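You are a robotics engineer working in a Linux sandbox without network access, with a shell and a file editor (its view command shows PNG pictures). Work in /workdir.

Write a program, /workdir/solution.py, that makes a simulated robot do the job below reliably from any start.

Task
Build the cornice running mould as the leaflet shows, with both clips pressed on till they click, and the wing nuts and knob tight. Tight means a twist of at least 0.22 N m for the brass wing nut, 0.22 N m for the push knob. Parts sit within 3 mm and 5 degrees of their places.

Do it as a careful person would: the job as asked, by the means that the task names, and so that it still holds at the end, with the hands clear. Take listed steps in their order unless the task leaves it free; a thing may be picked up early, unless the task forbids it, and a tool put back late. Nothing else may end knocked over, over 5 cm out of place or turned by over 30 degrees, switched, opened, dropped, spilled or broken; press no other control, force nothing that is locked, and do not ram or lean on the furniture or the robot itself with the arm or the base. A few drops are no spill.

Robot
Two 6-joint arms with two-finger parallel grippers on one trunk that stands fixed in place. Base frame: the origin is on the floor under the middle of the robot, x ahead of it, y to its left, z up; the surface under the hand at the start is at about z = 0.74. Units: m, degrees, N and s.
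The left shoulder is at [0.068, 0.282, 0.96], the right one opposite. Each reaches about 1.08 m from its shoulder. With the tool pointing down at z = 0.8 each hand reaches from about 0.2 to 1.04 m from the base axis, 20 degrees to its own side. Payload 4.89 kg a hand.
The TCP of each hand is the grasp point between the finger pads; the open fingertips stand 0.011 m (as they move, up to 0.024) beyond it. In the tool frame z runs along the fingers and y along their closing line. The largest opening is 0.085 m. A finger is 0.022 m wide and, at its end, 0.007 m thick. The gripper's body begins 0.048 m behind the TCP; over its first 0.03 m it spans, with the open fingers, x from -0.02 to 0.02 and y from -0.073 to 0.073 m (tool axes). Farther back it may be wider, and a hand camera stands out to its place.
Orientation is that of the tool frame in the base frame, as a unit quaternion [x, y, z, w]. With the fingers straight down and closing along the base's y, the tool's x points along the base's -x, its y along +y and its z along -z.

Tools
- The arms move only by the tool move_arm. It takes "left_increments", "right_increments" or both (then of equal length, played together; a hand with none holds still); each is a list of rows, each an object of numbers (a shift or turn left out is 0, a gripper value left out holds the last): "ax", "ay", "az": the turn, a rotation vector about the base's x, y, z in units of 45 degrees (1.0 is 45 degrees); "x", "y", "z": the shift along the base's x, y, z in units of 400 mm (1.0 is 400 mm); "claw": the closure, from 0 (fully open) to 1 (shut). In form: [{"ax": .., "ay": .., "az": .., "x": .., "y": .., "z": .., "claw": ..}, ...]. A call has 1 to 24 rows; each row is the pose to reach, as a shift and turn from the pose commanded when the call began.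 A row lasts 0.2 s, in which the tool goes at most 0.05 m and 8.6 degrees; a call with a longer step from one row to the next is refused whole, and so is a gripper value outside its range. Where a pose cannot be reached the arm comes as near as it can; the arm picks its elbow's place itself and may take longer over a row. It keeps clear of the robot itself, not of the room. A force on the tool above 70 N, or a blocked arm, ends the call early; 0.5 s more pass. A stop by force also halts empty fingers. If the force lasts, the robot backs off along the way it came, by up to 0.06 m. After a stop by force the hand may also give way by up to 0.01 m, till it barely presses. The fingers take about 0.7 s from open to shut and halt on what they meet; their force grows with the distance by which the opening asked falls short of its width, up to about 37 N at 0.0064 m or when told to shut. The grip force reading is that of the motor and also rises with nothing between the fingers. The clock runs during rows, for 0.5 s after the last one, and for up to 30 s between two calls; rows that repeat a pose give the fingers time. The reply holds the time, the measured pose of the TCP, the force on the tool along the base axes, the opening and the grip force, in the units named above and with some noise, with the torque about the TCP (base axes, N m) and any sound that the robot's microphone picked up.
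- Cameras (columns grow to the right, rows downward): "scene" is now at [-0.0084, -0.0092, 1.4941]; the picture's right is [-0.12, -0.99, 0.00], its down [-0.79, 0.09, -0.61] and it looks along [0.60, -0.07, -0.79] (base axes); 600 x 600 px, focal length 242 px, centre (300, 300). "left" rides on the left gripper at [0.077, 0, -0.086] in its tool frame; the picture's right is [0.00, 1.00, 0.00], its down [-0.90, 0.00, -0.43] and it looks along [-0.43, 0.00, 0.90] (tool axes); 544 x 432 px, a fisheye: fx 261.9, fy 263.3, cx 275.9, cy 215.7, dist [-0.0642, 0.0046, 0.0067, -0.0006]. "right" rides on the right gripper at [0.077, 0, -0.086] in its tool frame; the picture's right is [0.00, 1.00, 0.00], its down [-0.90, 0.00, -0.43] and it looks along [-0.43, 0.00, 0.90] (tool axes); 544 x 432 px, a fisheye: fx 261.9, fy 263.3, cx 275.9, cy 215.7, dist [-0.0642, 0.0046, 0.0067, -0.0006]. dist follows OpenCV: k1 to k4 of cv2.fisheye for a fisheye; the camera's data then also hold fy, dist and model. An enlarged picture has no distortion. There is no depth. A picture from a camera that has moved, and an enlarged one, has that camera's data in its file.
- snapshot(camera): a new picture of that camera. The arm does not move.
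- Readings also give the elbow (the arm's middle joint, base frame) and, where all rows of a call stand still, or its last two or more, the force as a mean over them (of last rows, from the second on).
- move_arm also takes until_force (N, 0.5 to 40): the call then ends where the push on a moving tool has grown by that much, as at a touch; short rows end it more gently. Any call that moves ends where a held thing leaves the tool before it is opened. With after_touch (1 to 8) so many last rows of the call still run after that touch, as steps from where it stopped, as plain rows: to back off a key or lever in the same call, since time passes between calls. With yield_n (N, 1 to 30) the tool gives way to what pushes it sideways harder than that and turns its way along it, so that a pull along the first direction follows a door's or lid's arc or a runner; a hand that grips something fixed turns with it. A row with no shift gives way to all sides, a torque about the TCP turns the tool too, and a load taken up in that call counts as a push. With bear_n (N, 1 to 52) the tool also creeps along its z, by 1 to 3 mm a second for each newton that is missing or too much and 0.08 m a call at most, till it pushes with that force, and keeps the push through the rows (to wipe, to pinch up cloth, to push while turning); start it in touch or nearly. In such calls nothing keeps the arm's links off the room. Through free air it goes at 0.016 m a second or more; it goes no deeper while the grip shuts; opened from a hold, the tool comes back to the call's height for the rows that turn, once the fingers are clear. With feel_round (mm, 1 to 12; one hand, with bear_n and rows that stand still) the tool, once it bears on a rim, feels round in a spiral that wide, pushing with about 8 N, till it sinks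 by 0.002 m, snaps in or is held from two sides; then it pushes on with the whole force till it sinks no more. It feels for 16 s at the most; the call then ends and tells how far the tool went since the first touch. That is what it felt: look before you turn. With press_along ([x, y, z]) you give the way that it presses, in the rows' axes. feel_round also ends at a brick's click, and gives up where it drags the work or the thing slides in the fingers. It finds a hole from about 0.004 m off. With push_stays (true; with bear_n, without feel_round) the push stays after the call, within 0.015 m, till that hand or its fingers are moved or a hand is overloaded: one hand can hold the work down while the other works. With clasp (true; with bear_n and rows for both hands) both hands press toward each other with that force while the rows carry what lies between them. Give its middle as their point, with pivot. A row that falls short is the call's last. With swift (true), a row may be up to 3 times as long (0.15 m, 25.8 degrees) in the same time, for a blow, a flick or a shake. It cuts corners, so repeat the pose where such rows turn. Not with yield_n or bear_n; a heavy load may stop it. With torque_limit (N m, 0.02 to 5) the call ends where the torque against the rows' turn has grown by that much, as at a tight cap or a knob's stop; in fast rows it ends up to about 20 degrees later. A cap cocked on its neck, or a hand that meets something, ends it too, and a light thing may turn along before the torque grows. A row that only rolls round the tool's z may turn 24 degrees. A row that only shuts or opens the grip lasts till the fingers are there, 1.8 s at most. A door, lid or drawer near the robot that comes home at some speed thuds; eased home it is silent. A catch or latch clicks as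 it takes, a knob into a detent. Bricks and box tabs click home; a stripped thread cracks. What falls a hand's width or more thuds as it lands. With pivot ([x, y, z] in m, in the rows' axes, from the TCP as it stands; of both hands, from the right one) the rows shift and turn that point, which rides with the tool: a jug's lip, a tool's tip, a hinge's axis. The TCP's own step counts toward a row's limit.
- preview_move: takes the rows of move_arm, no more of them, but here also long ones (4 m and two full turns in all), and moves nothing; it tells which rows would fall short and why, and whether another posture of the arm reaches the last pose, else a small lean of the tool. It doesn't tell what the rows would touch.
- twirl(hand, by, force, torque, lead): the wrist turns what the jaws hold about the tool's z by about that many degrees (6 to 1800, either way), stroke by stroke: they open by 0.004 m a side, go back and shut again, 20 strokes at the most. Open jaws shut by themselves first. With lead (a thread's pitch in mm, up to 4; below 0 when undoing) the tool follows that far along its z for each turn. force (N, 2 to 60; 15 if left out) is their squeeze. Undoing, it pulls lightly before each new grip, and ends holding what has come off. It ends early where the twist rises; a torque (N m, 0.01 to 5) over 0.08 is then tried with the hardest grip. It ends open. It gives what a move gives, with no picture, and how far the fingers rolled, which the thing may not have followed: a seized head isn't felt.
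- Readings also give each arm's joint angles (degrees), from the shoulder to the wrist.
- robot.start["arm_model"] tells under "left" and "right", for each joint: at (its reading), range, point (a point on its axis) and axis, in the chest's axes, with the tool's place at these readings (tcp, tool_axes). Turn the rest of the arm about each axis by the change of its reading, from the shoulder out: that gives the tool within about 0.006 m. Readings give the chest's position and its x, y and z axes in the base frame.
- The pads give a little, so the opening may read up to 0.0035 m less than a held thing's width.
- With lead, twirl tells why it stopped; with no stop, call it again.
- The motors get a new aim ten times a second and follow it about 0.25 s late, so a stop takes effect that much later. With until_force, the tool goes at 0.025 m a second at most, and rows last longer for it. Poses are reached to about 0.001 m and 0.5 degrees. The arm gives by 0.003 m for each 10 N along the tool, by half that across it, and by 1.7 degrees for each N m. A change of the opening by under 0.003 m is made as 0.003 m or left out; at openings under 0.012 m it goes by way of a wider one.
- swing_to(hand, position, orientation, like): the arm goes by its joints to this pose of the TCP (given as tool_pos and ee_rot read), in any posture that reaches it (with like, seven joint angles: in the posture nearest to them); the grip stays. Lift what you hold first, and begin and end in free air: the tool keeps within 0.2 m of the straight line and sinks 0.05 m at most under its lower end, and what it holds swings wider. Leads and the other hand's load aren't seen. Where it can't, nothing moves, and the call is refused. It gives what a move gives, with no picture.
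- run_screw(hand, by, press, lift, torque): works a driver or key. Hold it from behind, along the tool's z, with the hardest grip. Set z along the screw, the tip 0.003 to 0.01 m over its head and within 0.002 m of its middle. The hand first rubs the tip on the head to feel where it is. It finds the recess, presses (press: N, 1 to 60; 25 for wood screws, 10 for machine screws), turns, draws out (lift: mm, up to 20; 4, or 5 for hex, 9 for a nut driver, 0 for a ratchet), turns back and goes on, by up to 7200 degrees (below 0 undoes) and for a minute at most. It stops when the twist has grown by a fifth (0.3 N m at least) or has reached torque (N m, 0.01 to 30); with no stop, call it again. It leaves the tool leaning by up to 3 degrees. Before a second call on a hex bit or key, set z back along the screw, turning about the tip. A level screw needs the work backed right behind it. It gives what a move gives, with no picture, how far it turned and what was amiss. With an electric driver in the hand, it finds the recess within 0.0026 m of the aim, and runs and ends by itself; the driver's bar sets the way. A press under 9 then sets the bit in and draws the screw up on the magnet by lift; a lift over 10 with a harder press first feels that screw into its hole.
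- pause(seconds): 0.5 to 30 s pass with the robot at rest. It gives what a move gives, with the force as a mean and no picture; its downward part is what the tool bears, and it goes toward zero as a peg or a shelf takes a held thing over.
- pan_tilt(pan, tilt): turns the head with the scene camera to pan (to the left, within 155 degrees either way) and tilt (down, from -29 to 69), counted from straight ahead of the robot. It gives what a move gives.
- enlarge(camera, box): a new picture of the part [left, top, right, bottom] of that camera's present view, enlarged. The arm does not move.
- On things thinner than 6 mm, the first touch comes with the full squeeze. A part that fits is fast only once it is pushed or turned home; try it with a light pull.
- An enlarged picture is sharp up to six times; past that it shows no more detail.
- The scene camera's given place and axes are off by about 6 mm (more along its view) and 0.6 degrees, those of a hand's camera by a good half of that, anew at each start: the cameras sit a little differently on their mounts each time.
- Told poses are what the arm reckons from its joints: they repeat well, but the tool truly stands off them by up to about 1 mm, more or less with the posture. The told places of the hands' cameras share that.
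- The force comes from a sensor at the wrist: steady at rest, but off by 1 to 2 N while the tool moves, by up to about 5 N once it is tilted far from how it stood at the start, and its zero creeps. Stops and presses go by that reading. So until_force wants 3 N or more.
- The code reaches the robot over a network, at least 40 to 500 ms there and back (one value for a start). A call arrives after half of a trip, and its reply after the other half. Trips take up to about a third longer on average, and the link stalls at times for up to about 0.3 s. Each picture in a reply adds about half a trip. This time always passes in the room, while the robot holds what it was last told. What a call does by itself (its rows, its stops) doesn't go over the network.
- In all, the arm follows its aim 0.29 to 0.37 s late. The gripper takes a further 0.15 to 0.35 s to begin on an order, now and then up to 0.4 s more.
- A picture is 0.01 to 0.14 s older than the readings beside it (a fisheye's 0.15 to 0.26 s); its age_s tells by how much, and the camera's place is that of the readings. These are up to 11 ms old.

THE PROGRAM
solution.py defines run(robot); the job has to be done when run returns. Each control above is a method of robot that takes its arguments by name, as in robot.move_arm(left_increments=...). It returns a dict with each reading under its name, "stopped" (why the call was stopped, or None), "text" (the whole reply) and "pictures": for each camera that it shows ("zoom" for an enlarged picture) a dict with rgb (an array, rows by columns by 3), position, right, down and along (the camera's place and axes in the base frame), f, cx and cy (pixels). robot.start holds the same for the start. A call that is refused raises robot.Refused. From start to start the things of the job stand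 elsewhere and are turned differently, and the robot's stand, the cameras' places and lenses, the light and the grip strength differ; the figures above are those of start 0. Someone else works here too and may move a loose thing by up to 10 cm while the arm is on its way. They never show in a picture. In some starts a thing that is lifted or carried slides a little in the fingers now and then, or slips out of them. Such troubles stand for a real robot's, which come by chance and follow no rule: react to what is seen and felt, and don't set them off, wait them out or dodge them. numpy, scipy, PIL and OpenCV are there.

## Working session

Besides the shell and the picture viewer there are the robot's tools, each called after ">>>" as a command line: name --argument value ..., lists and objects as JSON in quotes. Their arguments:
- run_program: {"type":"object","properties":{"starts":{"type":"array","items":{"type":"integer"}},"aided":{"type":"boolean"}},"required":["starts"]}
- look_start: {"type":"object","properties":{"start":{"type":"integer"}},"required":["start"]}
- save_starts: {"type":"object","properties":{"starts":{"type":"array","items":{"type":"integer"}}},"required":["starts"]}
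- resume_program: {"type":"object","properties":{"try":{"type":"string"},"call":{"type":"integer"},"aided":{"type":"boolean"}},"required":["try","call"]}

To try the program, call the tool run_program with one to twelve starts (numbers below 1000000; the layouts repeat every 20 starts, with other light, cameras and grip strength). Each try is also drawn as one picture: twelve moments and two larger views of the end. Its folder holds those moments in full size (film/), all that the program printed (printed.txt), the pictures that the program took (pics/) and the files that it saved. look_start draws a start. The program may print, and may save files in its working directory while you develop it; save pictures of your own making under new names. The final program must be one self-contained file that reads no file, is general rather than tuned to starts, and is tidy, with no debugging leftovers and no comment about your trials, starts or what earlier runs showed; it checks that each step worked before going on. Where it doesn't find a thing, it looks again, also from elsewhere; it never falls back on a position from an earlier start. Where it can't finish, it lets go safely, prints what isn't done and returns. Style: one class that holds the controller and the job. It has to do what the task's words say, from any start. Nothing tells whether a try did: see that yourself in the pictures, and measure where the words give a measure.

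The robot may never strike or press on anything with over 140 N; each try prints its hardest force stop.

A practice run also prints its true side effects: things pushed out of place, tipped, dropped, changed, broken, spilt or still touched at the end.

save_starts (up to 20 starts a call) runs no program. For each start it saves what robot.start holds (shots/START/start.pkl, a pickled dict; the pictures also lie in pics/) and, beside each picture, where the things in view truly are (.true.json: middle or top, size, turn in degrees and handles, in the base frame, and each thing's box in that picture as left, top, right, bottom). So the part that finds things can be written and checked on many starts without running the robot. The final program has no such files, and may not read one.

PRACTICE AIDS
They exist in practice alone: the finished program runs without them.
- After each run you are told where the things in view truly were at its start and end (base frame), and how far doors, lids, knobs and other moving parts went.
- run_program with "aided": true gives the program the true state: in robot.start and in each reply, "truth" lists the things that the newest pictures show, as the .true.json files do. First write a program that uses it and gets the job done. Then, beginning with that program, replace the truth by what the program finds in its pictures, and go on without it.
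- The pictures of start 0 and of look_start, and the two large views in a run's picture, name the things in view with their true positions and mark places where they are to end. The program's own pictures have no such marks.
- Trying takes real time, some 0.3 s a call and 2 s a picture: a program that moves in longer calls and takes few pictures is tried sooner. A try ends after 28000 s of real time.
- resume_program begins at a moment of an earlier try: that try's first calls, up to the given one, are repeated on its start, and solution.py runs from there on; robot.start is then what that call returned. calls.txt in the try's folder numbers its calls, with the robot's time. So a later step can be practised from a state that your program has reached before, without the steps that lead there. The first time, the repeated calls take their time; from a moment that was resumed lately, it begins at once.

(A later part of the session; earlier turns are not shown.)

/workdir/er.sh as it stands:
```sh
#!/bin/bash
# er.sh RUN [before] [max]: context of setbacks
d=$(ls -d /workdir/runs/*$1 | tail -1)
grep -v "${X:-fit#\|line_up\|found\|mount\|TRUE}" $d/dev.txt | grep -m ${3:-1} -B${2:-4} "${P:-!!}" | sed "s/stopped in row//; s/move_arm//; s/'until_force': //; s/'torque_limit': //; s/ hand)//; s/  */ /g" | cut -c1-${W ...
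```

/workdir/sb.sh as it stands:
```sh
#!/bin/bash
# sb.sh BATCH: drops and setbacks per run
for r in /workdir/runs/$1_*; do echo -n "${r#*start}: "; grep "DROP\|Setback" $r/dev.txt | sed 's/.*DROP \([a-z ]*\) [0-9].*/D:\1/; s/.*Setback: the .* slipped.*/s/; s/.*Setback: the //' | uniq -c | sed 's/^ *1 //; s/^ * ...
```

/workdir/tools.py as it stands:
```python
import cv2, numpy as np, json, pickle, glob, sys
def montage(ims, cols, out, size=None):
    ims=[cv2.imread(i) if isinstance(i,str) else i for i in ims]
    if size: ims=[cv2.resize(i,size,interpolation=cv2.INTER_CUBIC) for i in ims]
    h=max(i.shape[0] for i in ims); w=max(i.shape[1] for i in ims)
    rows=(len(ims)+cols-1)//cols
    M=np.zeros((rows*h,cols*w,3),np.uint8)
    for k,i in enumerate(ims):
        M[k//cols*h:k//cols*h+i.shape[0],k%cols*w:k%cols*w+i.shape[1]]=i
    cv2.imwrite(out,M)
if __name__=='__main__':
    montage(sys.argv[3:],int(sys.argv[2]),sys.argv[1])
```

```bash
cd /workdir; cat src/e_room.py src/d_finding.py; sed -n '/^KINDS/,/^SEATS/p' src/b_parts.py | head -70
```

```text
# ---------------------------------------------------------------------------- room on the bench

def clutter_map(views, known):
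    """A cautious guess at the height of whatever is neither bare bench nor a known thing.

    Such things show by their colour or, in the enlarged views, by edges that are no shadows.
    """
    bare, edged = np.zeros((2, *GRID.shape[:2]), bool)
    for view in views:
        red, green, blue = cv2.split(cv2.blur(view.rgb, (3, 3)) / bench_colour(view))
        warmth, brightness = (red + 0.1) / (blue + 0.1), np.maximum(red, green)
        plain = (warmth > 0.55) & (warmth < 1.5) & (brightness > 0.3) & (brightness < 1.6)
        unknown = silhouette(view, known, 5) == 0
        bare |= on_grid(view, plain | ~unknown, GRID) > 0.5
        if view is not views[-1]:
            edged |= on_grid(view, cv2.dilate(edge_maps(view).max(0) * unknown, disc(2)), GRID) > 155
    taken = cv2.morphologyEx(np.uint8(~bare), cv2.MORPH_OPEN, disc(5)) | edged
    taken = cv2.morphologyEx(taken * (GRID[..., 0] > BENCH_FRONT + 25), cv2.MORPH_CLOSE, disc(3))
    apart, solid = room_in(relief(known)), np.zeros_like(taken)
    for outline in cv2.findContours(taken, cv2.RETR_EXTERNAL, cv2.CHAIN_APPROX_NONE)[0]:
        size = 2 * CELL * cv2.minEnclosingCircle(outline)[1]
        if size > 32 and apart[outline[:, 0, 1], outline[:, 0, 0]].max() > 22:
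            cv2.fillPoly(solid, [cv2.convexHull(outline) if size < 170 else outline], 1)
    return np.float32(solid * np.clip(2 * room_in(1 - solid), 70, 280))


def disc(radius):
    return cv2.getStructuringElement(cv2.MORPH_ELLIPSE, (2 * int(radius / CELL) + 1,) * 2)


def room_in(heights):
    """How far each cell lies from the nearest one that is taken."""
    return CELL * ndimage.distance_transform_edt(heights == 0)


def cells(points):
    """The rows and columns of the bench's grid under some points."""
    index = ((points[..., :2] - GRID[0, 0, :2]) / CELL).round().astype(np.int32)
    return index[..., 0].clip(0, GRID.shape[0] - 1), index[..., 1].clip(0, GRID.shape[1] - 1)


def relief(things):
    """The heights of some (shape, pose) things over the bench."""
    heights = np.zeros(GRID.shape[:2], np.float32)
    solids = [apply(pose, corners) for form, pose in things for corners in form.solids]
    for corners in sorted(solids, key=lambda corners: corners[:, 2].max()):
        outline = cv2.convexHull(np.column_stack(cells(corners)[::-1]))
        cv2.fillConvexPoly(heights, outline, max(corners[:, 2].max() - BENCH, 1))
    return heights


def headroom(heights, points):
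    """How far the lowest of some points stays over each of a stack of height maps."""
    return (points[:, 2] - BENCH - heights[(..., *cells(points))]).min(-1)


def footprint(form, pose=np.eye(4)):
    """Points on the bench under a shape's edges."""
    points = apply(pose, form.edges[:, 0]) * (1, 1, 0)
    return np.unique((points / 5).round(), axis=0) * 5


def in_the_way(part, sites):
    """For each of some sites of the mould, whether a loose part lies where it is to be built."""
    if part.pose is None or part.kind.name in PLATES:
        return np.zeros(len(sites), bool)
    points = footprint(part.form, part.pose) + (BENCH + 1) * Z
    local = np.einsum("sji,spj->spi", sites[:, :3, :3], points - sites[:, None, :3, 3])
    faces = ZONE.planes[part.kind.name != "cheek block"]
    return (local @ faces[:, :3].T + faces[:, 3]).max(2).min(1) < 0


def grips_of(kind):
    """The (cost, tool's pose in the part's frame, width) of each way to take a kind of part.

    Slanting pads hold best by their lower corners; to turn a part over they take it by their ends.
    """
    for rank, (point, across, width) in enumerate(kind.grips):
        for side, tilt in itertools.product((0, 180), range(-180, 180, 15)):
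            tips = (shift(*point) @ turn(across) @ turn(Z, side) @ DOWN @ turn(Y, tilt)
                    @ shift(z=-fingertip(width)))
            slant = abs(np.sin(np.radians(2 * tilt)))
            yield 0.3 * (rank + slant), tips @ shift(z=9 - 6.5 * slant), width
            if 15 < abs(tilt) < 50:
                yield 0.3 * rank, tips @ shift(4.6 * np.sign(tilt), 0, 6.4), width


def between(start, end, stride, swing=8.0):
    """Poses in a straight line from one pose to another, without the first."""
    way, spin = end[:3, 3] - start[:3, 3], turn_between(start, end)
    count = int(max(length(way) / stride, length(spin) / swing) + 0.999) or 1
    axes = shift(*-start[:3, 3]) @ start
    return [shift(*start[:3, 3] + way * share) @ turn(spin, share) @ axes
            for share in np.arange(1, count + 1) / count]


def steps(start, end, stride):
    """Evenly spaced numbers from one to another, without the first."""
    return np.linspace(start, end, int(abs(end - start) / stride) + 2)[1:]


def thinned(path, stride):
    """Poses along a path, after its first, that each lie one row's way from the one before."""
    dense = [pose for start, end in zip(path, path[1:]) for pose in between(start, end, 8, 2)]
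    kept = [path[0]]
    for pose, following in zip(dense, dense[1:]):
        if (length(following[:3, 3] - kept[-1][:3, 3]) > stride
                or length(turn_between(kept[-1], following)) > 8):
            kept.append(pose)
    return kept[1:] + [path[-1]]


def grip_at(cost, pose, grip, width, maps):
    """One end of a carry, with the opening that suits it and a cost for slant and crowding.

    The height maps are three of the known things and two of the rest, with growing margins.
    """
    tool, choices = pose @ grip, []
    shut = headroom(maps, apply(tool, hand_points(round(width))))
    for opening, extra in (min(width + 22, FULL_OPENING), 0), (width + 9, 0.5):
        room = np.minimum(shut, headroom(maps, apply(tool, hand_points(round(opening)))))
        overlap = np.maximum(-room[3:], 0) @ (1 / 20, 1 / 50)
        choices.append((extra + overlap + (room < -2) @ np.array([100, 3, 1, 2.5, 0.5]), opening))
    crowding, opening = min(choices)
    return SimpleNamespace(cost=cost + crowding + lean(tool @ DOWN) / 20, pose=pose, tool=tool,
                           opening=opening)


def same_grip(first, second):
    """Whether two poses of the tool put the fingers in much the same place."""
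    alike = abs((first[:3, :3] * second[:3, :3]).sum(0)).min() > 0.95
    return alike and difference(first, second)[0] < 10


# ---------------------------------------------------------------------------- finding parts

CELL = 2.0
GRID = np.stack(np.meshgrid(np.arange(170, 800, CELL), np.arange(-630, 630, CELL), BENCH,
                            indexing="ij"), -1)[:, :, 0]
COARSE = GRID[::2, ::2]
FLOORS = (0, 12, 20)
FLAT_PLAY = (5, 5, 0, 0, 0, 5)
RANGE_PLAY = (0, 0, 1, 0, 0, 0)
MOUNT_PLAY = (3, 3, 6, 0, 0, 0)


def within(values, low, high, softness):
    return np.clip(np.minimum(values - low, high - values) / softness + 0.5, 0, 1)


def bench_colour(view):
    pixels = project(view, GRID[15:-80:4, 90:-90:4])
    shown = in_picture(view, pixels) & (sample(silhouette(view, view.covers), pixels) == 0)
    return 1 + np.median(sample(view.rgb, pixels)[shown] if shown.any() else view.rgb[0], axis=0)


def tones(view):
    """The hue, the saturation and the brightness against the bench of each pixel."""
    if "tones" not in view.cache:
        hue, saturation, value = cv2.split(cv2.cvtColor(view.rgb, cv2.COLOR_RGB2HSV))
        view.cache["tones"] = (hue + 90) % 360 - 90, saturation, value / bench_colour(view).max()
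    return view.cache["tones"]


def colour_map(view, colour):
    """How well each pixel has a colour; a light colour may also be washed out by glare."""
    hue, saturation, brightness = tones(view)
    match = (within(hue, *colour[:2], 6) * within(saturation, *colour[2:4], 0.1)
             * within(brightness, colour[4], 99, 0.1 + 0.6 * colour[4]))
    glare = within(view.rgb[..., :2].min(2), 215, 999, 30) * (colour[4] > 0)
    return np.maximum(match, 0.9 * glare)


def standing_out(view, ground):
    """How much each pixel differs in colour from most of those in a mask."""
    hue, saturation, _ = tones(view)
    return np.clip(np.hypot((hue - np.median(hue[ground])) / 10,
                            (saturation - np.median(saturation[ground])) / 0.2) - 0.5, 0, 1)


def silhouette(view, things, margin=0):
    """The pixels that some (shape, pose) things cover."""
    mask = np.zeros(view.rgb.shape[:2], np.uint8)
    for form, pose in things:
        for corners in form.solids:
            pixels = project(view, apply(pose, corners)).clip(-2000, 2000).round()
            cv2.fillConvexPoly(mask, cv2.convexHull(pixels.astype(np.int32)), 1)
    return cv2.dilate(mask, np.ones((2 * margin + 1, 2 * margin + 1), np.uint8))


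def on_grid(view, image, grid):
    """An image's values at a grid of points; zero outside the picture."""
    pixels = project(view, grid)
    return sample(np.float32(image), pixels) * in_picture(view, pixels)


def blobs(chart, size, count):
    """The places and turns where a chart over the bench best shows a patch of a given size."""
    half = int(max(size) / 4 / CELL) + 5
    dx, dy = 2 * CELL * np.mgrid[-half:half + 1, -half:half + 1]
    yaws = np.linspace(0, 180, 1 + int(abs(size[0] - size[1]) / 4), endpoint=False)
    responses = []
    for c, s in zip(np.cos(np.radians(yaws)), np.sin(np.radians(yaws))):
        out = np.maximum(abs(c * dx + s * dy) - size[0] / 2, abs(c * dy - s * dx) - size[1] / 2)
        patch, ring = out < 1, (out > 6) & (out < 16)
        responses.append(cv2.filter2D(chart, -1, patch / patch.sum() - 0.8 * ring / ring.sum()))
    best, found = np.max(responses, 0), []
    while len(found) < count and best.max() > 0.08:
        cell = np.unravel_index(best.argmax(), best.shape)
        found.append((*COARSE[cell][:2], yaws[np.argmax([r[cell] for r in responses])]))
        best[length(COARSE - COARSE[cell]) < max(22, 0.25 * max(size))] = 0
    return found


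def colour_match(view, colours, form, pose):
    """How well a shape's silhouette holds a colour that its surroundings lack."""
    inside = silhouette(view, [(form, pose)])
    ring = silhouette(view, [(form, pose)], 7) - silhouette(view, [(form, pose)], 3)
    return cv2.mean(colours, inside)[0] - 0.6 * cv2.mean(colours, ring)[0]


def best_match(view, form, poses, reach):
    """Of some poses, each free to slide by the reach, the one that lies best on edges."""
    if "wide edges" not in view.cache:
        view.cache["wide edges"] = np.array([
            layer // 2 + cv2.dilate(layer, np.ones((3, 3))) // 2 for layer in edge_maps(view)])
    best = 0, poses[0]
    for pose in poses:
        edges = visible_edges(view, form, pose)
        if len(edges) > 20:
            middle = apply(pose, form.middle)
            radius = int(reach * view.focal[0] / length(middle - view.pose[:3, 3])) + 1
            pixels, _, across = edge_lines(view, pose, edges)
            step, score = peak(edge_scores(view.cache["wide edges"], pixels, across, radius))
            if score > best[0]:
                there = at_height(view, project(view, middle) + step, middle[2])
                best = score, shift(*there - middle) @ pose
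    return best[1]


def rated(view, form, poses, reach, colours, known):
    """The score and the fitted pose of the likeliest of some poses of a shape in a view."""
    pose, tilt = best_match(view, form, poses, reach), 8 * (lean(poses[0]) > 1)
    result = fit([view], form, pose, (4, 4, 0, tilt, tilt, 6), known, 2, mount_play=MOUNT_PLAY)
    shown = result.count / max(len(outline_edges(view, form, result.pose)), 1)
    match = max(colour_match(view, colours, form, result.pose), 0)
    return result.support * (match * min(shown, 1)) ** 0.5, result.pose


def sightings(view, kind, rests, colours, known):
    """The (score, pose) of each place in a view that looks like a kind of part."""
    found = []
    for rest in rests:
        size = np.ptp(apply(rest, kind.form.corners), axis=0)
        grid = COARSE + Z * np.median(apply(rest, kind.form.solids[0])[:, 2])
        chart = on_grid(view, colours, grid) * (unit(view.pose[:3, 3] - grid)[..., 2] > 0.68)
        span = 360 if lean(rest) > 1 else max(kind.repeat, 1)
        turns = np.arange(0, span, 15 if size.max() < 50 else 10)
        if size.max() > 100:
            turns = np.add.outer(np.arange(0, span, 180), np.arange(-6, 7) * 360 / size.max())
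        for x, y, yaw in blobs(chart, size[:2], 4 + int(400 / size.max())):
            poses = [on_bench(x, y, yaw + angle) @ rest for angle in turns.ravel()]
            found.append(rated(view, kind.form, poses, 8 + 0.12 * size.max(), colours, known))
    return found


def green_end_ahead(view, pose):
    """The slipper's pose, turned round if its red and green discs show the other way about."""
    def redness(x):
        ring = project(view, apply(pose, lathe([(12, 20)], x)))
        red, green, _ = np.median(sample(view.rgb, ring), axis=0)
        return (red + 1) / (green + 1)

    return pose @ turn(Z, 180 * (redness(STUD_X) > redness(-STUD_X)))


def evidence(result):
    """How much a fit explains: the edges found count for it, those missed against it."""
    return result.count * (result.support - 0.45)


def best_face(views, form, pose, others):
    """The best fit of a shape that is nearly a cube, out of all its quarter turns."""
    fits = []
    for spin in Rotation.create_group("O").as_rotvec(degrees=True):
        turned = pose @ shift(*form.middle) @ turn(spin) @ shift(*-form.middle)
        fits.append(fit(views, form, turned, FLAT_PLAY, others, 1.5, mount_play=RANGE_PLAY))
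    return max(fits, key=lambda result: evidence(result) + 8 * (lean(result.pose) < 5)
               - difference(pose, result.pose)[1] / 30)


def measured(views, kind, pose, others):
    """A part's exact pose by views from two sides; it may be propped up on something."""
    rough = fit(views, kind.form, pose, (8, 8, 8, 6, 6, 8), others, 12)
    free = fit(views, kind.form, rough.pose, (4, 4, 4, 4, 4, 6), others, 3)
    flat = fit(views, kind.form, settled(kind.form, free.pose), FLAT_PLAY, others, 2,
               mount_play=RANGE_PLAY)
    if kind.name == "clip":
        flat = best_face(views, kind.form, flat.pose, others)
    propped = max(difference(flat.pose, free.pose)) > 4.5 and free.support > flat.support + 0.05
    return free if propped else flat


def settled(form, pose):
    """The nearest pose in which a part lies square, on the bench or a board where one is near."""
    axes = np.vstack([pose[:3, :3].T, -pose[:3, :3].T])
    up, middle = axes[axes[:, 2].argmax()], apply(pose, form.middle)
    pose = nudge(shift(*middle), np.append((0, 0, 0), np.degrees(np.cross(up, Z)))) @ pose
    rise = min(np.add(FLOORS, BENCH - apply(pose, form.corners)[:, 2].min()), key=abs)
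    return shift(z=rise * (rise > -6)) @ pose
KINDS = {kind.name: kind for kind in (
    make_kind("slipper", 1, WOOD, 360, [((x, 0, 12), 0 * Z, 75) for x in (0, 8, -8)]),
    make_kind("stock", 1, WOOD, 360, [((0, 64, 62), 90 * Z, 12)], FLAT, raised=12),
    make_kind("packing piece", 1, (34, 68, 0.45, 1.1, 0), 180,
              [((0, 0, z), 90 * Z, 8) for z in (83, 95)], FLAT[:1], raised=20),
    make_kind("zinc profile", 1, None, 360, [((0, 62, z), 90 * Z, 2.4) for z in (73, 88)], FLAT,
              raised=12),
    make_kind("brace", 2, BROWN, 180,
              [((x, 0, 10.5), 0 * Z, 24) for x in (0, 15, -15, 30, -30)]
              + [((x, 12, 5), 90 * X, 10) for x in (0, 30, -30)], [(X, 55), (X, 90)], True),
    make_kind("cheek block", 2, BROWN, 180, [((0, 0, 20), 90 * Z, 30), ((0, 0, 20), 0 * Z, 64)],
              [(Y, 90), (X, 90)], True),
    make_kind("red pillar", 1, (-18, 11, 0.33, 1.1, 0), 0,
              [((0, 0, z), 0 * Z, 24) for z in (48, 58, 36, 24)], [(Y, 90), (Y, 78)], True),
    make_kind("green pillar", 1, (80, 182, 0.17, 1.1, 0), 0,
              [((0, 0, z), 0 * Z, 24) for z in (58, 68, 44, 28)], [(Y, 90), (Y, 78)], True),
    make_kind("knob", 1, (-400, 400, -1, 0.42, 1.45), 30, [((0, 0, 32), 15 * Z, 38)],
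              [(turn(Z, 15)[:3, 1], 74), (X, 180)]),
    make_kind("clip", 2, (4, 42, 0.28, 1.1, 0.7), 180,
              [((0, 0, 11), 90 * Z, 20.8), ((0, 0, 11), 0 * Z, 22)], [(Y, 90), (X, 90), (X, 180)]),
    make_kind("wing nut", 2, (25, 72, 0.15, 1.1, 0.1), 180,
              [((0, 0, 10.5), 0 * Z, 16), ((0, 0, 12), 90 * Z, 42)], [(X, 90), (X, 180)]))}


def make_seat(name, title, place, rise, base="slipper"):
    """A part's place on the slipper or the stock, and how far above it the part first enters."""
    spins = KINDS["knob" if name == "wing nut" else name].spins
    return SimpleNamespace(name=name, title=title, place=place, rise=rise, base=base, spins=spins)


SEATS = (
```

```bash
cd /workdir; ./er.sh 021_start49 6 2; cat dev/debug.py | head -120; cat dev/drops.py
```

```text
[1 1s] pan_tilt {'pan': 0, 'tilt': 60} (591.0,401.5,272.7 y0.0 l0.0) F[-0.3, 0.0, 0.2] M[0.0, -0.05, 0.0] o85.3 
[32 81s] choose_site (445.0,210.0,0.0 y-180.0 l0.0)
[35 110s] plan brace (491.7,1.0,0.0 y93.1 l0.0) -> left c5.6 w24 o46 (490.9,15.9,25.6 y-86.9 l0.0) (223.0,21.5,25.6 y-30.0 l0.0)
[45 126s] take brace True o23.9
[46 131s] !! follow the arm did not get through (231.3,19.3,52.3 y-30.9 l1.5) (223.3,21.3,50.2 y-30.0 l0.0)
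[46 131s] Setback: the arm did not get through.
[51 141s] {4} (490.7,15.8,25.3 y-86.5 l0.3) F[0.0, -0.4, 0.2] M[0.06, -0.03, 0.0] o23.9 8 (left: touch 
[52 142s] put_down (490.8,0.8,0.0 y93.1 l0.0)
[54 145s] choose_site (445.0,210.0,0.0 y-180.0 l0.0)
[56 145s] plan brace (490.8,0.8,0.0 y93.1 l0.0) -> left c5.6 w24 o46 (490.0,15.8,25.6 y-86.9 l0.0) (223.0,21.5,25.6 y-30.0 l0.0)
[66 166s] take brace True o23.9
[67 170s] !! follow the arm did not get through (230.9,19.5,53.4 y-30.7 l1.4) (223.4,21.3,51.0 y-30.0 l0.0)


# ======== development only ========
import pickle, sys, time, traceback, os
np.set_printoptions(precision=1, suppress=True, linewidth=200)
cv2.setNumThreads(1)
LOG = open('dev.txt', 'w'); ME = [None]
def log(*a):
    m = ME[0]; print(f"[{m.ncall} {m.reading['clock']:.0f}s]", *a, file=LOG, flush=True)
def fmt(p): return 'None' if p is None else f"({p[0,3]:.1f},{p[1,3]:.1f},{p[2,3]-BENCH:.1f} y{heading(p[:3,0]):.1f} l{lean(p):.1f})"
NAMES = {id(f): n for n, f in SHAPES.items()}
_fit = fit; FITS = []
def fit(views, form, pose, play, others=(), reach=4.0, frame=None, mount_play=(0,) * 6):
    r = _fit(views, form, pose, play, others, reach, frame, mount_play)
    who = sys._getframe(1).f_code.co_name
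    if who not in ('rated', 'zinc_sightings', '<genexpr>', 'best_face') and ME[0] is not None:
        R = np.eye(3) if frame is None else frame[:3, :3]
        d = (apply(r.pose, form.middle) - apply(pose, form.middle)) @ R
        log(f"   fit#{len(FITS)} {who} {NAMES[id(form)]} s{r.support:.2f}/{r.weakest:.2f} n{r.count} d{d} r{turn_between(pose, r.pose) @ R}")
        FITS.append(dict(views=[(v.id, v.pose) for v in views], name=NAMES[id(form)], start=pose, pose=r.pose, play=play, reach=reach, frame=frame, mount=r.mount,
                         others=[(NAMES.get(id(f), 'rack'), p) for f, p in others]))
    return r
STATE = 'aim hand mounts rack_ clutter site mould_lost'.split()
class Dev(MouldBuilder):
    def __init__(s, robot):
        s.ncall = 0; s.views = []; ME[0] = s
        if 'arm_model' not in robot.start: robot.start['arm_model'] = pickle.loads(ARM)
        super().__init__(robot)
    def call(s, control, **kw):
        s.ncall += 1
        r = super().call(control, **kw)
        extra = {k: v for k, v in r.items() if not k.startswith(('left_', 'right_', 'chest', 'head', 'stopped', 'left joints', 'right joints')) and k not in ('text', 'clock', 'pictures', 'truth')}
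        opts = {k: v for k, v in kw.items() if 'increments' not in k}
        if control == 'preview_move':
            if 'short' in r['text']: log('  preview', r['text'][:200])
        elif 'left_tool_pos' in r and (extra or r['stopped'] or control != 'move_arm' or set(opts) - {'until_force'}):
            h = s.hand
            log(f"  {control} {opts} {fmt(s.tool() @ DOWN)} F{r[h+'_wrist_force']} M{r[h+'_moment']} o{s.opening():.1f}", (r['stopped'] or '')[:150].replace('the force on the tool changed by as much as was asked; the commanded pose now lies on the row', 'touch').split("'s line")[0].split(" by the amount asked")[0], extra or '')
        return r
    def view_of(s, picture, camera):
        v = super().view_of(picture, camera); v.id = len(s.views)
        s.views.append((dict(picture, rgb=cv2.imencode('.png', np.asarray(picture['rgb']))[1]), camera, s.tool() if camera == s.hand else None, s.opening(), v.pose, s.ncall))
        return v
    def save(s, tag):
        s.rack_ = [p for _, p in s.rack]
        st = {k: getattr(s, k, None) for k in STATE}
        st['parts'] = [(p.pose, None if p.seat is None else [i for i, x in enumerate(SEATS) if x is p.seat][0]) for p in s.parts]
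        pickle.dump(st, open(f'state_{s.ncall}.pkl', 'wb'))
    def load(s, st):
        for k in STATE: setattr(s, k, st[k])
        s.rack = [(RACK, p) for p in s.rack_]
        for p, (pose, i) in zip(s.parts, st['parts']): p.pose = pose; p.seat = None if i is None else SEATS[i]
        s.had = [p.seat for p in s.parts]
    def survey(s):
        if RESUME: return s.load(pickle.loads(RESUME))
        super().survey()
        for p in s.parts: log('  found', p.kind.name, fmt(p.pose))
        for c, m in s.mounts.items(): log('  mount', c, m[:3, 3], turn_between(np.eye(4), m))
    def fit_part(s, seat):
        if any(x is seat for x in getattr(s, 'had', ())): return
        if seat.title == STOP_AT: raise KeyboardInterrupt
        log('STEP', seat.title); s.save(seat.title)
        return super().fit_part(seat)
    def set_out(s):
        if s.stock.seat: return
        s.save('set_out'); return super().set_out()
def traced(name, show):
    def method(s, *a, **k):
        try: r = getattr(MouldBuilder, name)(s, *a, **k)
        except RuntimeError as e:
            if not getattr(e, 'told', 0): log('!!', name, e, f"o{s.opening():.1f}"); e.told = 1
            raise
        t = show(s, r, *a, **k)
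        if t is not None: log(' ' + name, t)
        return r
    if hasattr(MouldBuilder, name): setattr(Dev, name, method)
traced('plan', lambda s, r, part, *a, **k: f"{part.kind.name} {fmt(part.pose)} -> " + ('None' if r is None else f"{r.hand} c{r.cost:.1f} w{r.width} o{r.pick.opening:.0f} {fmt(r.pick.tool @ DOWN)} {fmt(r.place.tool @ DOWN)}"))
traced('take', lambda s, r, part, o: f"{part.kind.name} {r} o{s.opening():.1f}")
traced('choose_site', lambda s, r: fmt(r))
traced('put_down', lambda s, r, end: fmt(end.pose))
traced('search', lambda s, r, p: f'{p.kind.name} {fmt(p.pose)}')
traced('examine', lambda s, r, p, m, pose: f'{p.kind.name} {fmt(pose)} -> {fmt(p.pose)}')
traced('line_up', lambda s, r, seat, *a: f"{a} err {s.tool()[:3,3] - s.over(seat, *a)[:3,3]}")
traced('enter', lambda s, r, *a: r)
traced('push_home', lambda s, r, seat, *a: f"short {s.rise_over(seat):.1f}")
for _n in ('follow', 'feel', 'fetch', 'set_aside', 'find', 'calibrate'):
    def _mk(name):
        def method(s, *a, **k):
            try: return getattr(MouldBuilder, name)(s, *a, **k)
            except RuntimeError as e:
                if not getattr(e, 'told', 0): log('!!', name, e, fmt(s.tool() @ DOWN), fmt(a[0][-1] @ DOWN) if name == 'follow' else ''); e.told = 1
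                raise
        setattr(Dev, name, method)
    _mk(_n)
def _wind(s, part, angles, **k):
    r = MouldBuilder.wind(s, part, angles, **k)
    if len(angles) == 2: s.tw = getattr(s, 'tw', []) + [s.twist()]
    return r
Dev.wind = _wind
traced('tighten', lambda s, r, part: f"turned {part.turned:.0f} idle {s.twist()} {s.__dict__.pop('tw', [])}")
traced('tamp', lambda s, r, part, f: f"{part.kind.name} proud {r:.1f}")
traced('start_nut', lambda s, r, seat: f"rise {s.rise_over(seat):.1f} hold {s.hold[:3,3]}")
for _n in ('inspect', 'place', 'settle_plate', 'snap_clip'): _mk(_n)
KIND = {'mould slipper':'slipper','cheek block':'cheek block','mould stock':'stock','zinc cornice profile':'zinc profile','packing piece':'packing piece','red pillar':'red pillar','green pillar':'green pillar','brace':'brace','saddle clip':'clip','brass wing nut':'wing nut','push knob':'knob'}
def judge(d):
    if 'truth' not in d.robot.start: return
    T = [t for t in d.robot.snapshot(camera='scene')['truth'] if t['name'] in KIND]
    P = [(KIND[t['name']], shift(*1000 * np.array(t['centre'])) @ turn(Z, t['yaw']), t['tilt']) for t in T]
    M = [p for n, p, _ in P if n == 'slipper'][0] @ shift(*-SHAPES['slipper'].middle); M[2, 3] = BENCH
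    out = []
    for seat in SEATS:
        place = seat.place if seat.base == 'slipper' else SEATS[2].place @ seat.place
        if seat.name == 'brace': place = shift(place[0, 3] / 2, 57.5, place[2, 3]) @ turn(Z, -45 * np.sign(place[0, 3]))
        want = place @ shift(*SHAPES[seat.name].middle); rep = KINDS[seat.name].repeat
        c = [((inverse(M) @ p)[:3, 3] - want[:3, 3], heading((inverse(M @ want) @ p)[:3, 0]), t) for n, p, t in P if n == seat.name]
        if not c: out.append(f'{seat.title} unseen'); continue
        e, y, t = min(c, key=lambda c: length(c[0])); y = 0 if seat.name in NUTS or not rep else (y + rep / 2) % rep - rep / 2
        log('TRUE', seat.title, e, f'yaw {y:.0f} tilt {t}')
        if length(e) > 2.6 or abs(y) > 3 or (min(t, 180 - t) if len(KINDS[seat.name].twins) > len(KINDS[seat.name].spins) else t) > 3: out.append(f'{seat.title} {e} y{y:.0f} t{t}')
    print('JUDGE', '; '.join(out[:2]) or 'ok')
DROP_P = {'cheek block': .2, 'clip': .5, 'red pillar': .4, 'green pillar': .4, 'brace': .5, 'wing nut': 1, 'knob': 1, 'slipper': .2}
_take = Dev.take
def _take2(s, part, option):
    if not hasattr(s, 'rng'): s.rng = np.random.default_rng(int(abs(s.robot.start['left_tool_pos'][0]) * 1e4) + int(np.asarray(s.robot.start['pictures']['scene']['rgb']).sum()) % 1000); s.dropped = []
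    r = _take(s, part, option)
    s.drop_due = bool(r and not any(part is p for p in s.dropped) and s.rng.random() < DROP_P.get(part.kind.name, 0))
    if r: s.dropped.append(part)
    return r
Dev.take = _take2
_follow = Dev.follow
def _follow2(s, poses, opening=None):
    if getattr(s, 'drop_due', False) and s.held:
        s.drop_due = False; k = int(s.rng.integers(min(3, len(poses)), len(poses) + 1))
        s.play(poses[:k]); log('DROP', s.held.kind.name, k, len(poses), fmt(s.held.pose))
        s.play([s.aim[s.hand]], min(85, s.width + 8)); s.play([s.aim[s.hand]] * 3); s.play([s.aim[s.hand]], 0)
        if 'truth' in s.robot.start:
            for t in s.robot.snapshot(camera='scene')['truth'] + s.robot.snapshot(camera=s.hand)['truth']:
                if KIND.get(t['name']) == s.held.kind.name: log('   TRUTH', t['centre'], t['yaw'], t['tilt'])
        s.check_grip(); poses = poses[k - 1:]
    return _follow(s, poses, opening)
Dev.follow = _follow2
import builtins
def print(*a, **k):
    if 'file' in k or not str(a[0]).startswith('Setback'): builtins.print(*a, **k)
    else: log(*a)
```

```bash
cd /workdir; d=$(ls -d runs/021_start49); ls $d | head; sed -n '33,36p;45,47p' $d/calls.txt | cut -c1-700; cat dev/lib.py | head -70
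```

```text
calls.txt
dev.txt
film
film.png
log.pkl
pics
printed.txt
solution.py
state_117.pkl
state_138.pkl
33 110.1 s move_arm
34 110.3 s preview_move
35 110.6 s preview_move
36 113.5 s move_arm
45 126.3 s move_arm
46 130.6 s move_arm
47 134.7 s move_arm
import pickle,time,sys,glob,json,os
exec(compile(''.join(open(_f).read() for _f in sorted(glob.glob('/workdir/src/[a-z]_*.py'))),'/workdir/solution.py','exec'))
sys.path.insert(0,'/workdir')
from tools import montage
np.set_printoptions(precision=2,suppress=True,linewidth=170)
KIND={'mould slipper':'slipper','cheek block':'cheek block','mould stock':'stock','zinc cornice profile':'zinc profile','packing piece':'packing piece','red pillar':'red pillar','green pillar':'green pillar','brace':'brace','saddle clip':'clip','brass wing nut':'wing nut','push knob':'knob'}
def true_things(T):
    out=[]
    for t in T:
        if t['name'] in KIND:
            k=KIND[t['name']]
            out.append((k,shift(*1000*np.array(t['centre']))@turn(Z,t['yaw'])@shift(*-SHAPES[k].middle),t['tilt']))
    return out
def draw(v,things,scale=1.5,col=(0,255,0),gamma=1):
    im=cv2.resize((255*(v.rgb[...,::-1].clip(0,255)/255)**gamma).astype('u1'),None,fx=scale,fy=scale,interpolation=cv2.INTER_CUBIC)
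    for f,p in things:
        e=visible_edges(v,f,p,things)
        for u in (project(v,apply(p,e[:,0]))+.5)*scale-.5:
            x,y=np.round(u).astype(int); im[y:y+1+(scale>2),x:x+1+(scale>2)]=col
    return im
def load8(s):
    log=pickle.load(open(f'/workdir/runs/008_start{s}/log.pkl','rb')); V=[]
    for tag,cam,pic,T,tool,op in log:
        v=make_view(pic,cam); v.tag=tag; v.tool=tool
        if tool is not None: v.covers=[(hand_cover(round(op)),tool)]
        V.append(v)
    return V,true_things(log[0][3])
def form_of(n): return RACK if n=='rack' else SHAPES[n]
class Run:
    def __init__(s,name):
        s.dir=sorted(glob.glob(f'/workdir/runs/*{name}'))[-1]; s.V,s.F=pickle.load(open(s.dir+'/log.pkl','rb'))
    def view(s,i,pose=None):
        pic,cam,tool,op,p,call=s.V[i]; v=make_view(dict(pic,rgb=cv2.imdecode(pic['rgb'],1)),cam); v.pose=p if pose is None else pose; v.tool=tool; v.call=call; v.id=i; v.opening=op
        if tool is not None: v.covers=[(hand_cover(round(op)),tool)]
        return v
    def fit(s,k):
        f=SimpleNamespace(**s.F[k]); f.views=[s.view(*a) for a in f.views]; f.form=SHAPES[f.name]; f.others=[(form_of(n),p) for n,p in f.others]; return f
    def show(s,k,which=-1,size=500,gamma=.6,start=True):
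        f=s.fit(k); v=moved_view(f.views[which],f.mount)
        return overlay(v,f.form,[(f.start,(0,0,255))]*start+[(f.pose,(0,255,0))],f.others,size,gamma,f'#{k}')
def overlay(v,form,poses,others=(),size=500,gamma=.6,text=''):
    u=project(v,apply(poses[-1][0],form.corners)).clip(0,544); c=(u.min(0)+u.max(0))/2; w=np.ptp(u,axis=0).max()*1.15+30; k=size/w
    M=np.array([[k,0,size/2-k*c[0]],[0,k,size/2-k*c[1]]])
    im=cv2.warpAffine((255*(v.rgb[...,::-1].clip(0,255)/255)**gamma).astype('u1'),M,(size,size),flags=cv2.INTER_CUBIC)
    for p,col in poses:
        e=visible_edges(v,form,p,others)
        for x,y in np.round(project(v,apply(p,e[:,0]))*k+M[:,2]).astype(int):
            if 0<=x<size and 0<=y<size: im[y:y+2,x:x+2]=col
    cv2.putText(im,text,(4,18),0,.6,(0,255,255),1); return im
def builder(R,call=None):
    fs=sorted(glob.glob(R.dir+'/state_*.pkl'),key=lambda f:int(f.split('_')[-1][:-4])); fs=[f for f in fs if call is None or int(f.split('_')[-1][:-4])<=call]
    st=pickle.load(open(fs[-1],'rb'))
    class Rb: start=pickle.load(open('/workdir/shots/0/start.pkl','rb'))
    m=MouldBuilder(Rb)
    for k,v in st.items():
        if k!='parts': setattr(m,k,v)
    for p,(pose,i) in zip(m.parts,st['parts']): p.pose=pose; p.seat=None if i is None else SEATS[i]
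    m.rack=[(RACK,p) for p in st['rack_']]; m.use=lambda h:setattr(m,'hand',h); m.passable=lambda *g:True
    return m
def first_state(R): return min(int(f.split('_')[-1][:-4]) for f in glob.glob(R.dir+'/state_*.pkl'))
def survey_views(R,m):
    ids=[i for i,v in enumerate(R.V) if v[1]=='scene' and v[5]<=first_state(R)][-4:]
    V=[R.view(i) for i in ids]; V=V[1:]+V[:1]
    for v in V: v.pose=v.told@m.mounts['scene']
    return V
def plan_view(V,maps=()):
    im=np.zeros(GRID.shape[:2]+(3,),np.float32)
    for v in V[::-1]:
        px=project(v,GRID); ok=in_picture(v,px); im[ok]=sample(v.rgb,px)[ok]
    im=(255*(im[...,::-1].clip(0,255)/255)**.6).astype('u1').copy()
```

```bash
cd /workdir; grep -h "!! follow the arm" runs/0{1[5-9],2*}_*/dev.txt | cut -d' ' -f11- | sort | uniq | awk 'NR%2==1' | head -12; echo; grep -h " plan " runs/0{1[5-9],2*}_*/dev.txt | grep -v None | awk '{print $(NF-2), $(NF-1), $NF}' | sed 's/[()]//g' | awk -F, '$1<245' | sort -u | awk -F, '($2<150 && $2>-150)' | head -24 | paste - - -; grep -n "BENCH_FRONT\|^WRIST\|^ZONE" src/[ab]*.py; sed -n '/^def hand_points/,/^def make_arm/p' src/b_parts.py
```

```text
(230.6,20.1,52.6 y-30.7 l1.7) (222.9,21.6,50.3 y-30.0 l0.0)
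(230.7,19.7,52.8 y-30.9 l1.6) (222.9,21.6,50.3 y-30.0 l0.0)
(230.9,19.5,53.4 y-30.7 l1.4) (223.4,21.3,51.0 y-30.0 l0.0)
(231.3,19.3,52.3 y-30.9 l1.5) (223.3,21.3,50.2 y-30.0 l0.0)
(279.3,66.0,103.8 y-90.0 l0.3) (280.0,66.1,103.8 y-90.0 l0.0)
(393.3,-90.3,127.0 y0.3 l0.1) (394.3,-91.4,138.9 y0.3 l0.5)
(493.7,-90.6,127.1 y0.1 l0.0) (495.1,-90.4,138.2 y0.1 l0.5)

223.0,21.5,25.6 y-30.0 l0.0	223.0,90.5,25.6 y30.0 l0.0	236.0,-121.3,37.4 y90.0 l15.0
236.0,-42.0,63.1 y-60.0 l0.0	236.0,126.0,26.3 y-60.0 l0.0	237.6,-123.3,31.6 y60.0 l15.0
238.4,-60.9,133.3 y-59.8 l0.0	238.4,-60.9,133.3 y60.2 l0.0	238.4,79.8,28.9 y-60.0 l15.0
239.2,-61.1,93.1 y60.3 l0.0	241.0,-98.0,28.8 y-0.0 l30.0	
src/a_geometry.py:17:BENCH, BENCH_FRONT = 740.0, 195.0
src/b_parts.py:66:ZONE = shape([box((-160, 160), (-68, 68), (0, 10)),
src/b_parts.py:143:WRIST = 242.0
def hand_points(opening):
    """Points all over the hand's surface."""
    points = []
    for corners in hand_solids(opening):
        faces = ConvexHull(corners).equations
        spacing = 5 if corners[:, 2].max() > -20 else 10
        grid = box(*(np.linspace(low, high, int((high - low) / spacing) + 2)
                     for low, high in zip(corners.min(0), corners.max(0))))
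        depth = (grid @ faces[:, :3].T + faces[:, 3]).max(1)
        points += [corners, grid[(depth < 0.1) & (depth > -4)]]
    return np.vstack(points)


def make_arm(model, chest):
```

```bash
cd /workdir; ./sb.sh 021; d=runs/021_start45; grep -v "fit#\|line_up\|found\|mount" $d/dev.txt | sed -n '/DROP knob/,$p' | head -24 | sed 's/stopped in row//; s/move_arm//; s/until_force//; s/ hand)//; s/  */ /g' | cut -c1-200
```

```text
40: D:brace|s|mould is not where it was.|D:clip|s|D:clip|s|4 clip could not be picked up.|s|D:wing nut|s|D:wing nut|s|fingers met something on the way to the wing nut.|wing nut could not be moved.|D:knob|s
43: D:wing nut|s|D:slipper|s|D:wing nut|s|D:clip|s|7 clip could not be moved.
45: D:red pillar|s|D:clip|s|D:cheek block|s|D:brace|s|D:brace|s|3 brace could not be moved.|D:knob|4 brace could not be moved.
47: D:knob|s|D:clip|s|5 clip could not be picked up.|s|clip could not be picked up.
49: 8 arm did not get through.
52: mould is not where it was.|D:clip|s|7 clip could not be moved.
[797 1668s] DROP knob 3 7 (254.1,8.1,20.8 y-71.8 l0.1)
[800 1673s] {} (254.1,7.4,69.8 y-56.7 l0.1) F[-0.9, 1.7, 9.8] M[0.08, 0.06, 0.05] o22.1 1 (left: the force on the tool passed its limit at 70 N (the readings are from after the stop); the commanded po
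[800 1673s] TRUTH [0.253, 0.008, 0.764] -102.0 0
[800 1673s] TRUTH [0.253, 0.008, 0.764] -102.0 0
[801 1676s] {} (249.9,28.1,68.0 y-74.8 l0.2) F[0.9, -0.6, 0.5] M[0.09, 0.11, 0.03] o27.5 {'stops so far': '1, the hardest at 70 N'}
[803 1678s] {} (250.2,28.1,68.9 y-74.8 l0.2) F[0.9, -0.5, 0.1] M[0.08, 0.12, 0.02] o27.5 {'stops so far': '1, the hardest at 70 N'}
[804 1679s] {'': 4} (249.5,27.6,67.1 y-74.8 l0.2) F[0.3, -0.5, 0.9] M[0.06, 0.04, 0.03] o28.0 3 (left: touch {'stops so far': '1, the hardest at 70 N'}
[805 1681s] {} (249.5,27.6,67.4 y-74.8 l0.2) F[0.5, -0.4, 0.8] M[0.07, 0.05, 0.03] o59.5 {'stops so far': '1, the hardest at 70 N'}
[805 1681s] put_down (250.0,28.0,0.0 y-90.0 l0.0)
[805 1681s] plan brace (175.7,-70.3,-0.7 y90.4 l43.9) -> None
[805 1681s] plan brace (175.7,-70.3,-0.7 y90.4 l43.9) -> None
[807 1681s] plan knob (250.0,28.0,0.0 y-90.0 l0.0) -> left c3.6 w38 o60 (250.0,28.0,45.8 y-75.0 l0.0) (250.0,28.0,45.8 y-75.0 l0.0)
[808 1685s] {} (250.1,27.4,86.7 y-74.8 l0.1) F[0.4, -0.2, 0.2] M[0.05, 0.08, 0.01] o59.5 {'stops so far': '1, the hardest at 70 N'}
[809 1688s] {} (250.4,27.9,155.6 y-40.1 l0.2) F[0.9, -0.2, 0.0] M[0.06, 0.14, 0.04] o59.5 {'stops so far': '1, the hardest at 70 N'}
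[812 1691s] {} (249.4,27.8,100.8 y-75.0 l0.1) F[0.9, -0.3, 0.9] M[0.06, 0.14, 0.06] o59.5 {'stops so far': '1, the hardest at 70 N'}
[814 1691s] take knob False o59.5
[816 1691s] plan knob (251.5,20.3,0.0 y-85.1 l0.0) -> left c3.6 w38 o60 (251.5,20.3,45.8 y-70.1 l0.0) (250.0,28.0,45.8 y-75.0 l0.0)
[817 1696s] {} (251.6,20.7,156.0 y-35.2 l0.3) F[0.8, -0.2, 0.0] M[0.06, 0.11, 0.03] o59.5 {'stops so far': '1, the hardest at 70 N'}
[820 1700s] {} (251.7,20.4,101.2 y-70.0 l0.1) F[0.6, 0.0, 0.6] M[0.02, 0.09, 0.05] o59.5 {'stops so far': '1, the hardest at 70 N'}
[823 1702s] {} (251.7,20.4,101.3 y-70.6 l0.1) F[0.5, 0.0, 0.8] M[0.02, 0.08, 0.07] o59.5 {'stops so far': '1, the hardest at 70 N'}
[824 1706s] {'': 5} (251.5,20.2,46.1 y-70.6 l0.1) F[0.4, -0.3, 0.8] M[0.05, 0.06, 0.05] o59.5 {'stops so far': '1, the hardest at 70 N'}
[825 1708s] {} (251.5,20.2,46.2 y-70.6 l0.1) F[0.5, -0.3, 0.6] M[0.06, 0.07, 0.04] o37.6 {'stops so far': '1, the hardest at 70 N'}
[826 1710s] {'': 20} (251.7,20.2,60.3 y-70.6 l0.1) F[0.6, -0.3, -0.3] M[0.03, 0.12, 0.04] o37.6 {'stops so far': '1, the hardest at 70 N'}
[826 1710s] take knob True o37.6
```

```bash
cd /workdir; for s in 43 52; do d=runs/021_start$s; grep -v "fit#\|line_up\|found\|mount\|move_arm" $d/dev.txt | sed -n '/DROP clip/,$p' | head -9 | sed 's/  */ /g' | cut -c1-150; grep choose_site $d/dev.txt | tail -1; done; sed -n '1,75p' src/b_parts.py; sed -n '/^SEATS/,/^def hand_points/p' src/b_parts.py
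```

```text
[301 528s] DROP clip 11 12 (355.5,30.2,117.9 y-93.7 l0.2)
[304 532s] TRUTH [0.609, 0.194, 0.751] -68.0 0
[304 532s] TRUTH [0.355, 0.078, 0.75] 91.0 90
[304 532s] TRUTH [0.609, 0.194, 0.751] -68.0 0
[304 532s] TRUTH [0.355, 0.078, 0.75] 91.0 90
[304 532s] !! place the clip slipped out of the fingers (355.1,30.4,144.1 y-3.7 l0.2) 
[304 532s] Setback: the clip slipped out of the fingers.
[306 536s] STEP inner clip
[314 552s] examine clip (344.5,78.1,10.2 y-38.4 l88.8) -> (355.3,67.6,10.4 y164.6 l90.0)
[127 260s]  choose_site (286.6,36.3,0.0 y-93.8 l0.0)
[263 438s] DROP clip 11 11 (350.0,16.4,109.8 y-86.3 l0.1)
[266 443s] TRUTH [0.39, 0.043, 0.75] -25.0 90
[266 443s] TRUTH [0.476, -0.074, 0.751] 127.0 0
[266 443s] TRUTH [0.39, 0.043, 0.75] -25.0 90
[266 443s] TRUTH [0.476, -0.074, 0.751] 127.0 0
[266 443s] !! place the clip slipped out of the fingers (349.9,16.3,136.3 y3.7 l0.1) 
[266 443s] Setback: the clip slipped out of the fingers.
[268 446s] STEP inner clip
[276 462s] examine clip (380.1,47.5,10.5 y77.6 l90.3) -> (399.9,38.8,10.8 y-31.5 l90.0)
[36 104s]  choose_site (280.0,15.0,0.0 y-90.0 l0.0)


# ---------------------------------------------------------------------------- the kit

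STUD_X, STUD_Y = 115.0, 115.0
DOWEL_X = (-21.4, 32.75)
PLATE_TOP = 85.0


def peg(x, y, bottom, top):
    return lathe([(4, bottom), (4, top - 2.5), (2.6, top)], x, y, sides=16)


def notched(thickness, near, far, top):
    """The part of a plate that straddles the slipper."""
    legs = [[(end, 8), (39.2 * side, 8), (37.7 * side, 11), (37.7 * side, 20), (end, 20)]
            for side, end in ((-1, near), (1, far))]
    body = [(near, 20), (far, 20), (far, top), (near, top)]
    return [sheet(thickness, outline) for outline in (body, *legs)]


def arch(thickness, underside):
    """The part of a plate that reaches out from the slipper, over an underside of (y, z)."""
    return [sheet(thickness, [(a, low), (b, next_low), (b, PLATE_TOP), (a, PLATE_TOP)])
            for (a, low), (b, next_low) in zip(underside, underside[1:]) if b > a]


def clip_marks():
    """The rims of the two orange patches on the stock."""
    top = PLATE_TOP + 0.1
    return [row for y in (61, 77, 160, 176)
            for row in edge_samples(np.array([-5, y, top]), np.array([5, y, top]), Z, Z, 1.5)]


WING = [(6, 2.5), (16, 5), (21, 12), (20, 19), (14.3, 20), (6, 10.5)]
SHAPES = {
    "slipper": shape(
        [box((-140, 140), (-37.5, 37.5), (0, 20)), peg(-STUD_X, 0, 20.1, 111),
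         peg(STUD_X, 0, 20.1, 121), *(peg(x, y, 20.1, 50) for x in DOWEL_X for y in (-20, 20))],
        circle(18, -STUD_X, 0, 20.1) + circle(18, STUD_X, 0, 20.1), spacing=4),
    "cheek block": shape([box((-15, 15), (-32, 32), (0, 40))],
                         bore(4.5, 0, -20, 40) + bore(4.5, 0, 20, 40)),
    "stock": shape(
        notched(12, -55, 49, PLATE_TOP) + [peg(0, STUD_Y, PLATE_TOP + 0.1, 119)]
        + arch(12, [(49, 57), (74.5, 54.5), (165, 12), (165, 0), (185, 0)]), clip_marks(), 4),
    "zinc profile": shape(
        notched(2.4, -55, 51.5, PLATE_TOP)
        + arch(2.4, [(51.5, 52), (65, 52), (65, 46), (80, 45.5), (116, 22.5), (131, 21.5),
                     (131, 16), (148, 12), (155, 4), (165, 4), (165, 0), (185, 0)]), spacing=4),
    "packing piece": shape(notched(8, -52, 52, 98), spacing=3),
    "clip": shape([box((-10.4, 10.4), (-10.7, 10.7), (14.3, 21.6)),
                   box((-10.4, -8), (-10.8, 10.8), (0, 14.3)),
                   box((8, 10.4), (-10.8, 10.8), (0, 14.3))], spacing=1.5),
    "red pillar": shape([lathe([(12, 0), (12, 65)], sides=32)], bore(4.5, 0, 0, 65)),
    "green pillar": shape([lathe([(12, 0), (12, 75)], sides=32)], bore(4.5, 0, 0, 75)),
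    "brace": shape([box((-94.3, 94.3), (-12, 12), (0, 10))],
                   bore(5.1, -81.3, 0, 10) + bore(5.1, 81.3, 0, 10), spacing=3.5),
    "wing nut": shape([lathe([(8, 0), (8, 11)], sides=32),
                       *(apply(turn(Z, angle), sheet(4, WING)) for angle in (90, -90))],
                      bore(4.3, 0, 0, 11), spacing=1.5),
    "knob": shape([lathe([(12, 17), (19, 24.5), (19, 40.5), (12, 47)], sides=12),
                   lathe([(12, 0), (12, 17)], sides=24)], circle(4.3, 0, 0, 0, -Z), spacing=2),
}
RACK = shape([box((-31, 31), (-66, 196), (-12, 0)), box((-26, 26), (-36, 36), (0, 58))],
             spacing=50)
ZONE = shape([box((-160, 160), (-68, 68), (0, 10)),
              np.vstack([box((-165, 165), (-68, 60), (0, 10)), box((-40, 50), (212,), (0, 10))])],
             spacing=50)


def make_kind(name, count, colour, repeat, grips, tips=(), reversible=False, raised=0.0):
    """What is known of a kind of part.

    colour gives the ranges of its hue and saturation and its least brightness against the
    bench; it looks the same when turned by repeat. Each grip is a point between the pads, the
SEATS = (
    make_seat("cheek block", "red side's cheek block", shift(DOWEL_X[0], 0, 20), 30),
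    make_seat("cheek block", "green side's cheek block", shift(DOWEL_X[1], 0, 20), 30),
    make_seat("stock", "stock", shift(0.4), 12),
    make_seat("zinc profile", "zinc profile", shift(7.8), 12),
    make_seat("packing piece", "packing piece", shift(13.2), 12),
    make_seat("clip", "inner clip", shift(1.3, 69, 71), 14, "stock"),
    make_seat("clip", "outer clip", shift(1.3, 168, 71), 14, "stock"),
    make_seat("red pillar", "red pillar", shift(-STUD_X, 0, 20), 91),
    make_seat("green pillar", "green pillar", shift(STUD_X, 0, 20), 101),
    make_seat("brace", "red side's brace", shift(-STUD_X, 0, 85), 34),
    make_seat("brace", "green side's brace", shift(STUD_X, 0, 95), 26),
    make_seat("wing nut", "red side's wing nut", shift(-STUD_X, 0, 95), 16),
    make_seat("wing nut", "green side's wing nut", shift(STUD_X, 0, 105), 16),
    make_seat("knob", "knob", shift(0, STUD_Y, 105), 14, "stock"))


# ---------------------------------------------------------------------------- the hand and arm

FULL_OPENING = 85.3
WRIST = 242.0


def fingertip(opening):
    """How far the fingertips stand beyond the TCP."""
    return float(np.interp(opening, (0, 10, 21, 32, 43, 54, 64, 75, 85),
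                           (24.0, 24.4, 24.3, 23.6, 22.2, 20.2, 17.8, 14.6, 11.0)))


def hand_solids(opening):
    """The gripper and its camera as convex solids in the tool's frame; the pads come first."""
    half, tip = opening / 2, fingertip(opening)
    elbow = 63 + opening / 8
    finger = [box((-11, 11), (half, half + 7), (tip - 38, tip)),
              box((-8, 8), (half + 7, half + 13.5), (tip - 42, tip - 6.5)),
              box((-18, 18), (half + 1, half + 30), (tip - 55, tip - 39)),
              np.vstack([box((-18, 18), (half + 1, half + 30), (tip - 55,)),
                         box((-18, 18), (6, elbow), (-62, -90))])]
    return [solid * (1, side, 1) for solid in finger for side in (-1, 1)] + [
        box((-20, 20), (-35, 35), (-90, -48)), lathe([(30, -80), (40, -97), (40, -190)], sides=8),
        box((-56, -30), (-18, 18), (-126, -82)), box((38, 97), (-15, 15), (-128, -84))]


@functools.lru_cache(None)
def hand_cover(opening):
    """What of the hand its own camera sees."""
    return shape(hand_solids(opening)[:-1], spacing=50)


@functools.lru_cache(None)
def hand_points(opening):
```

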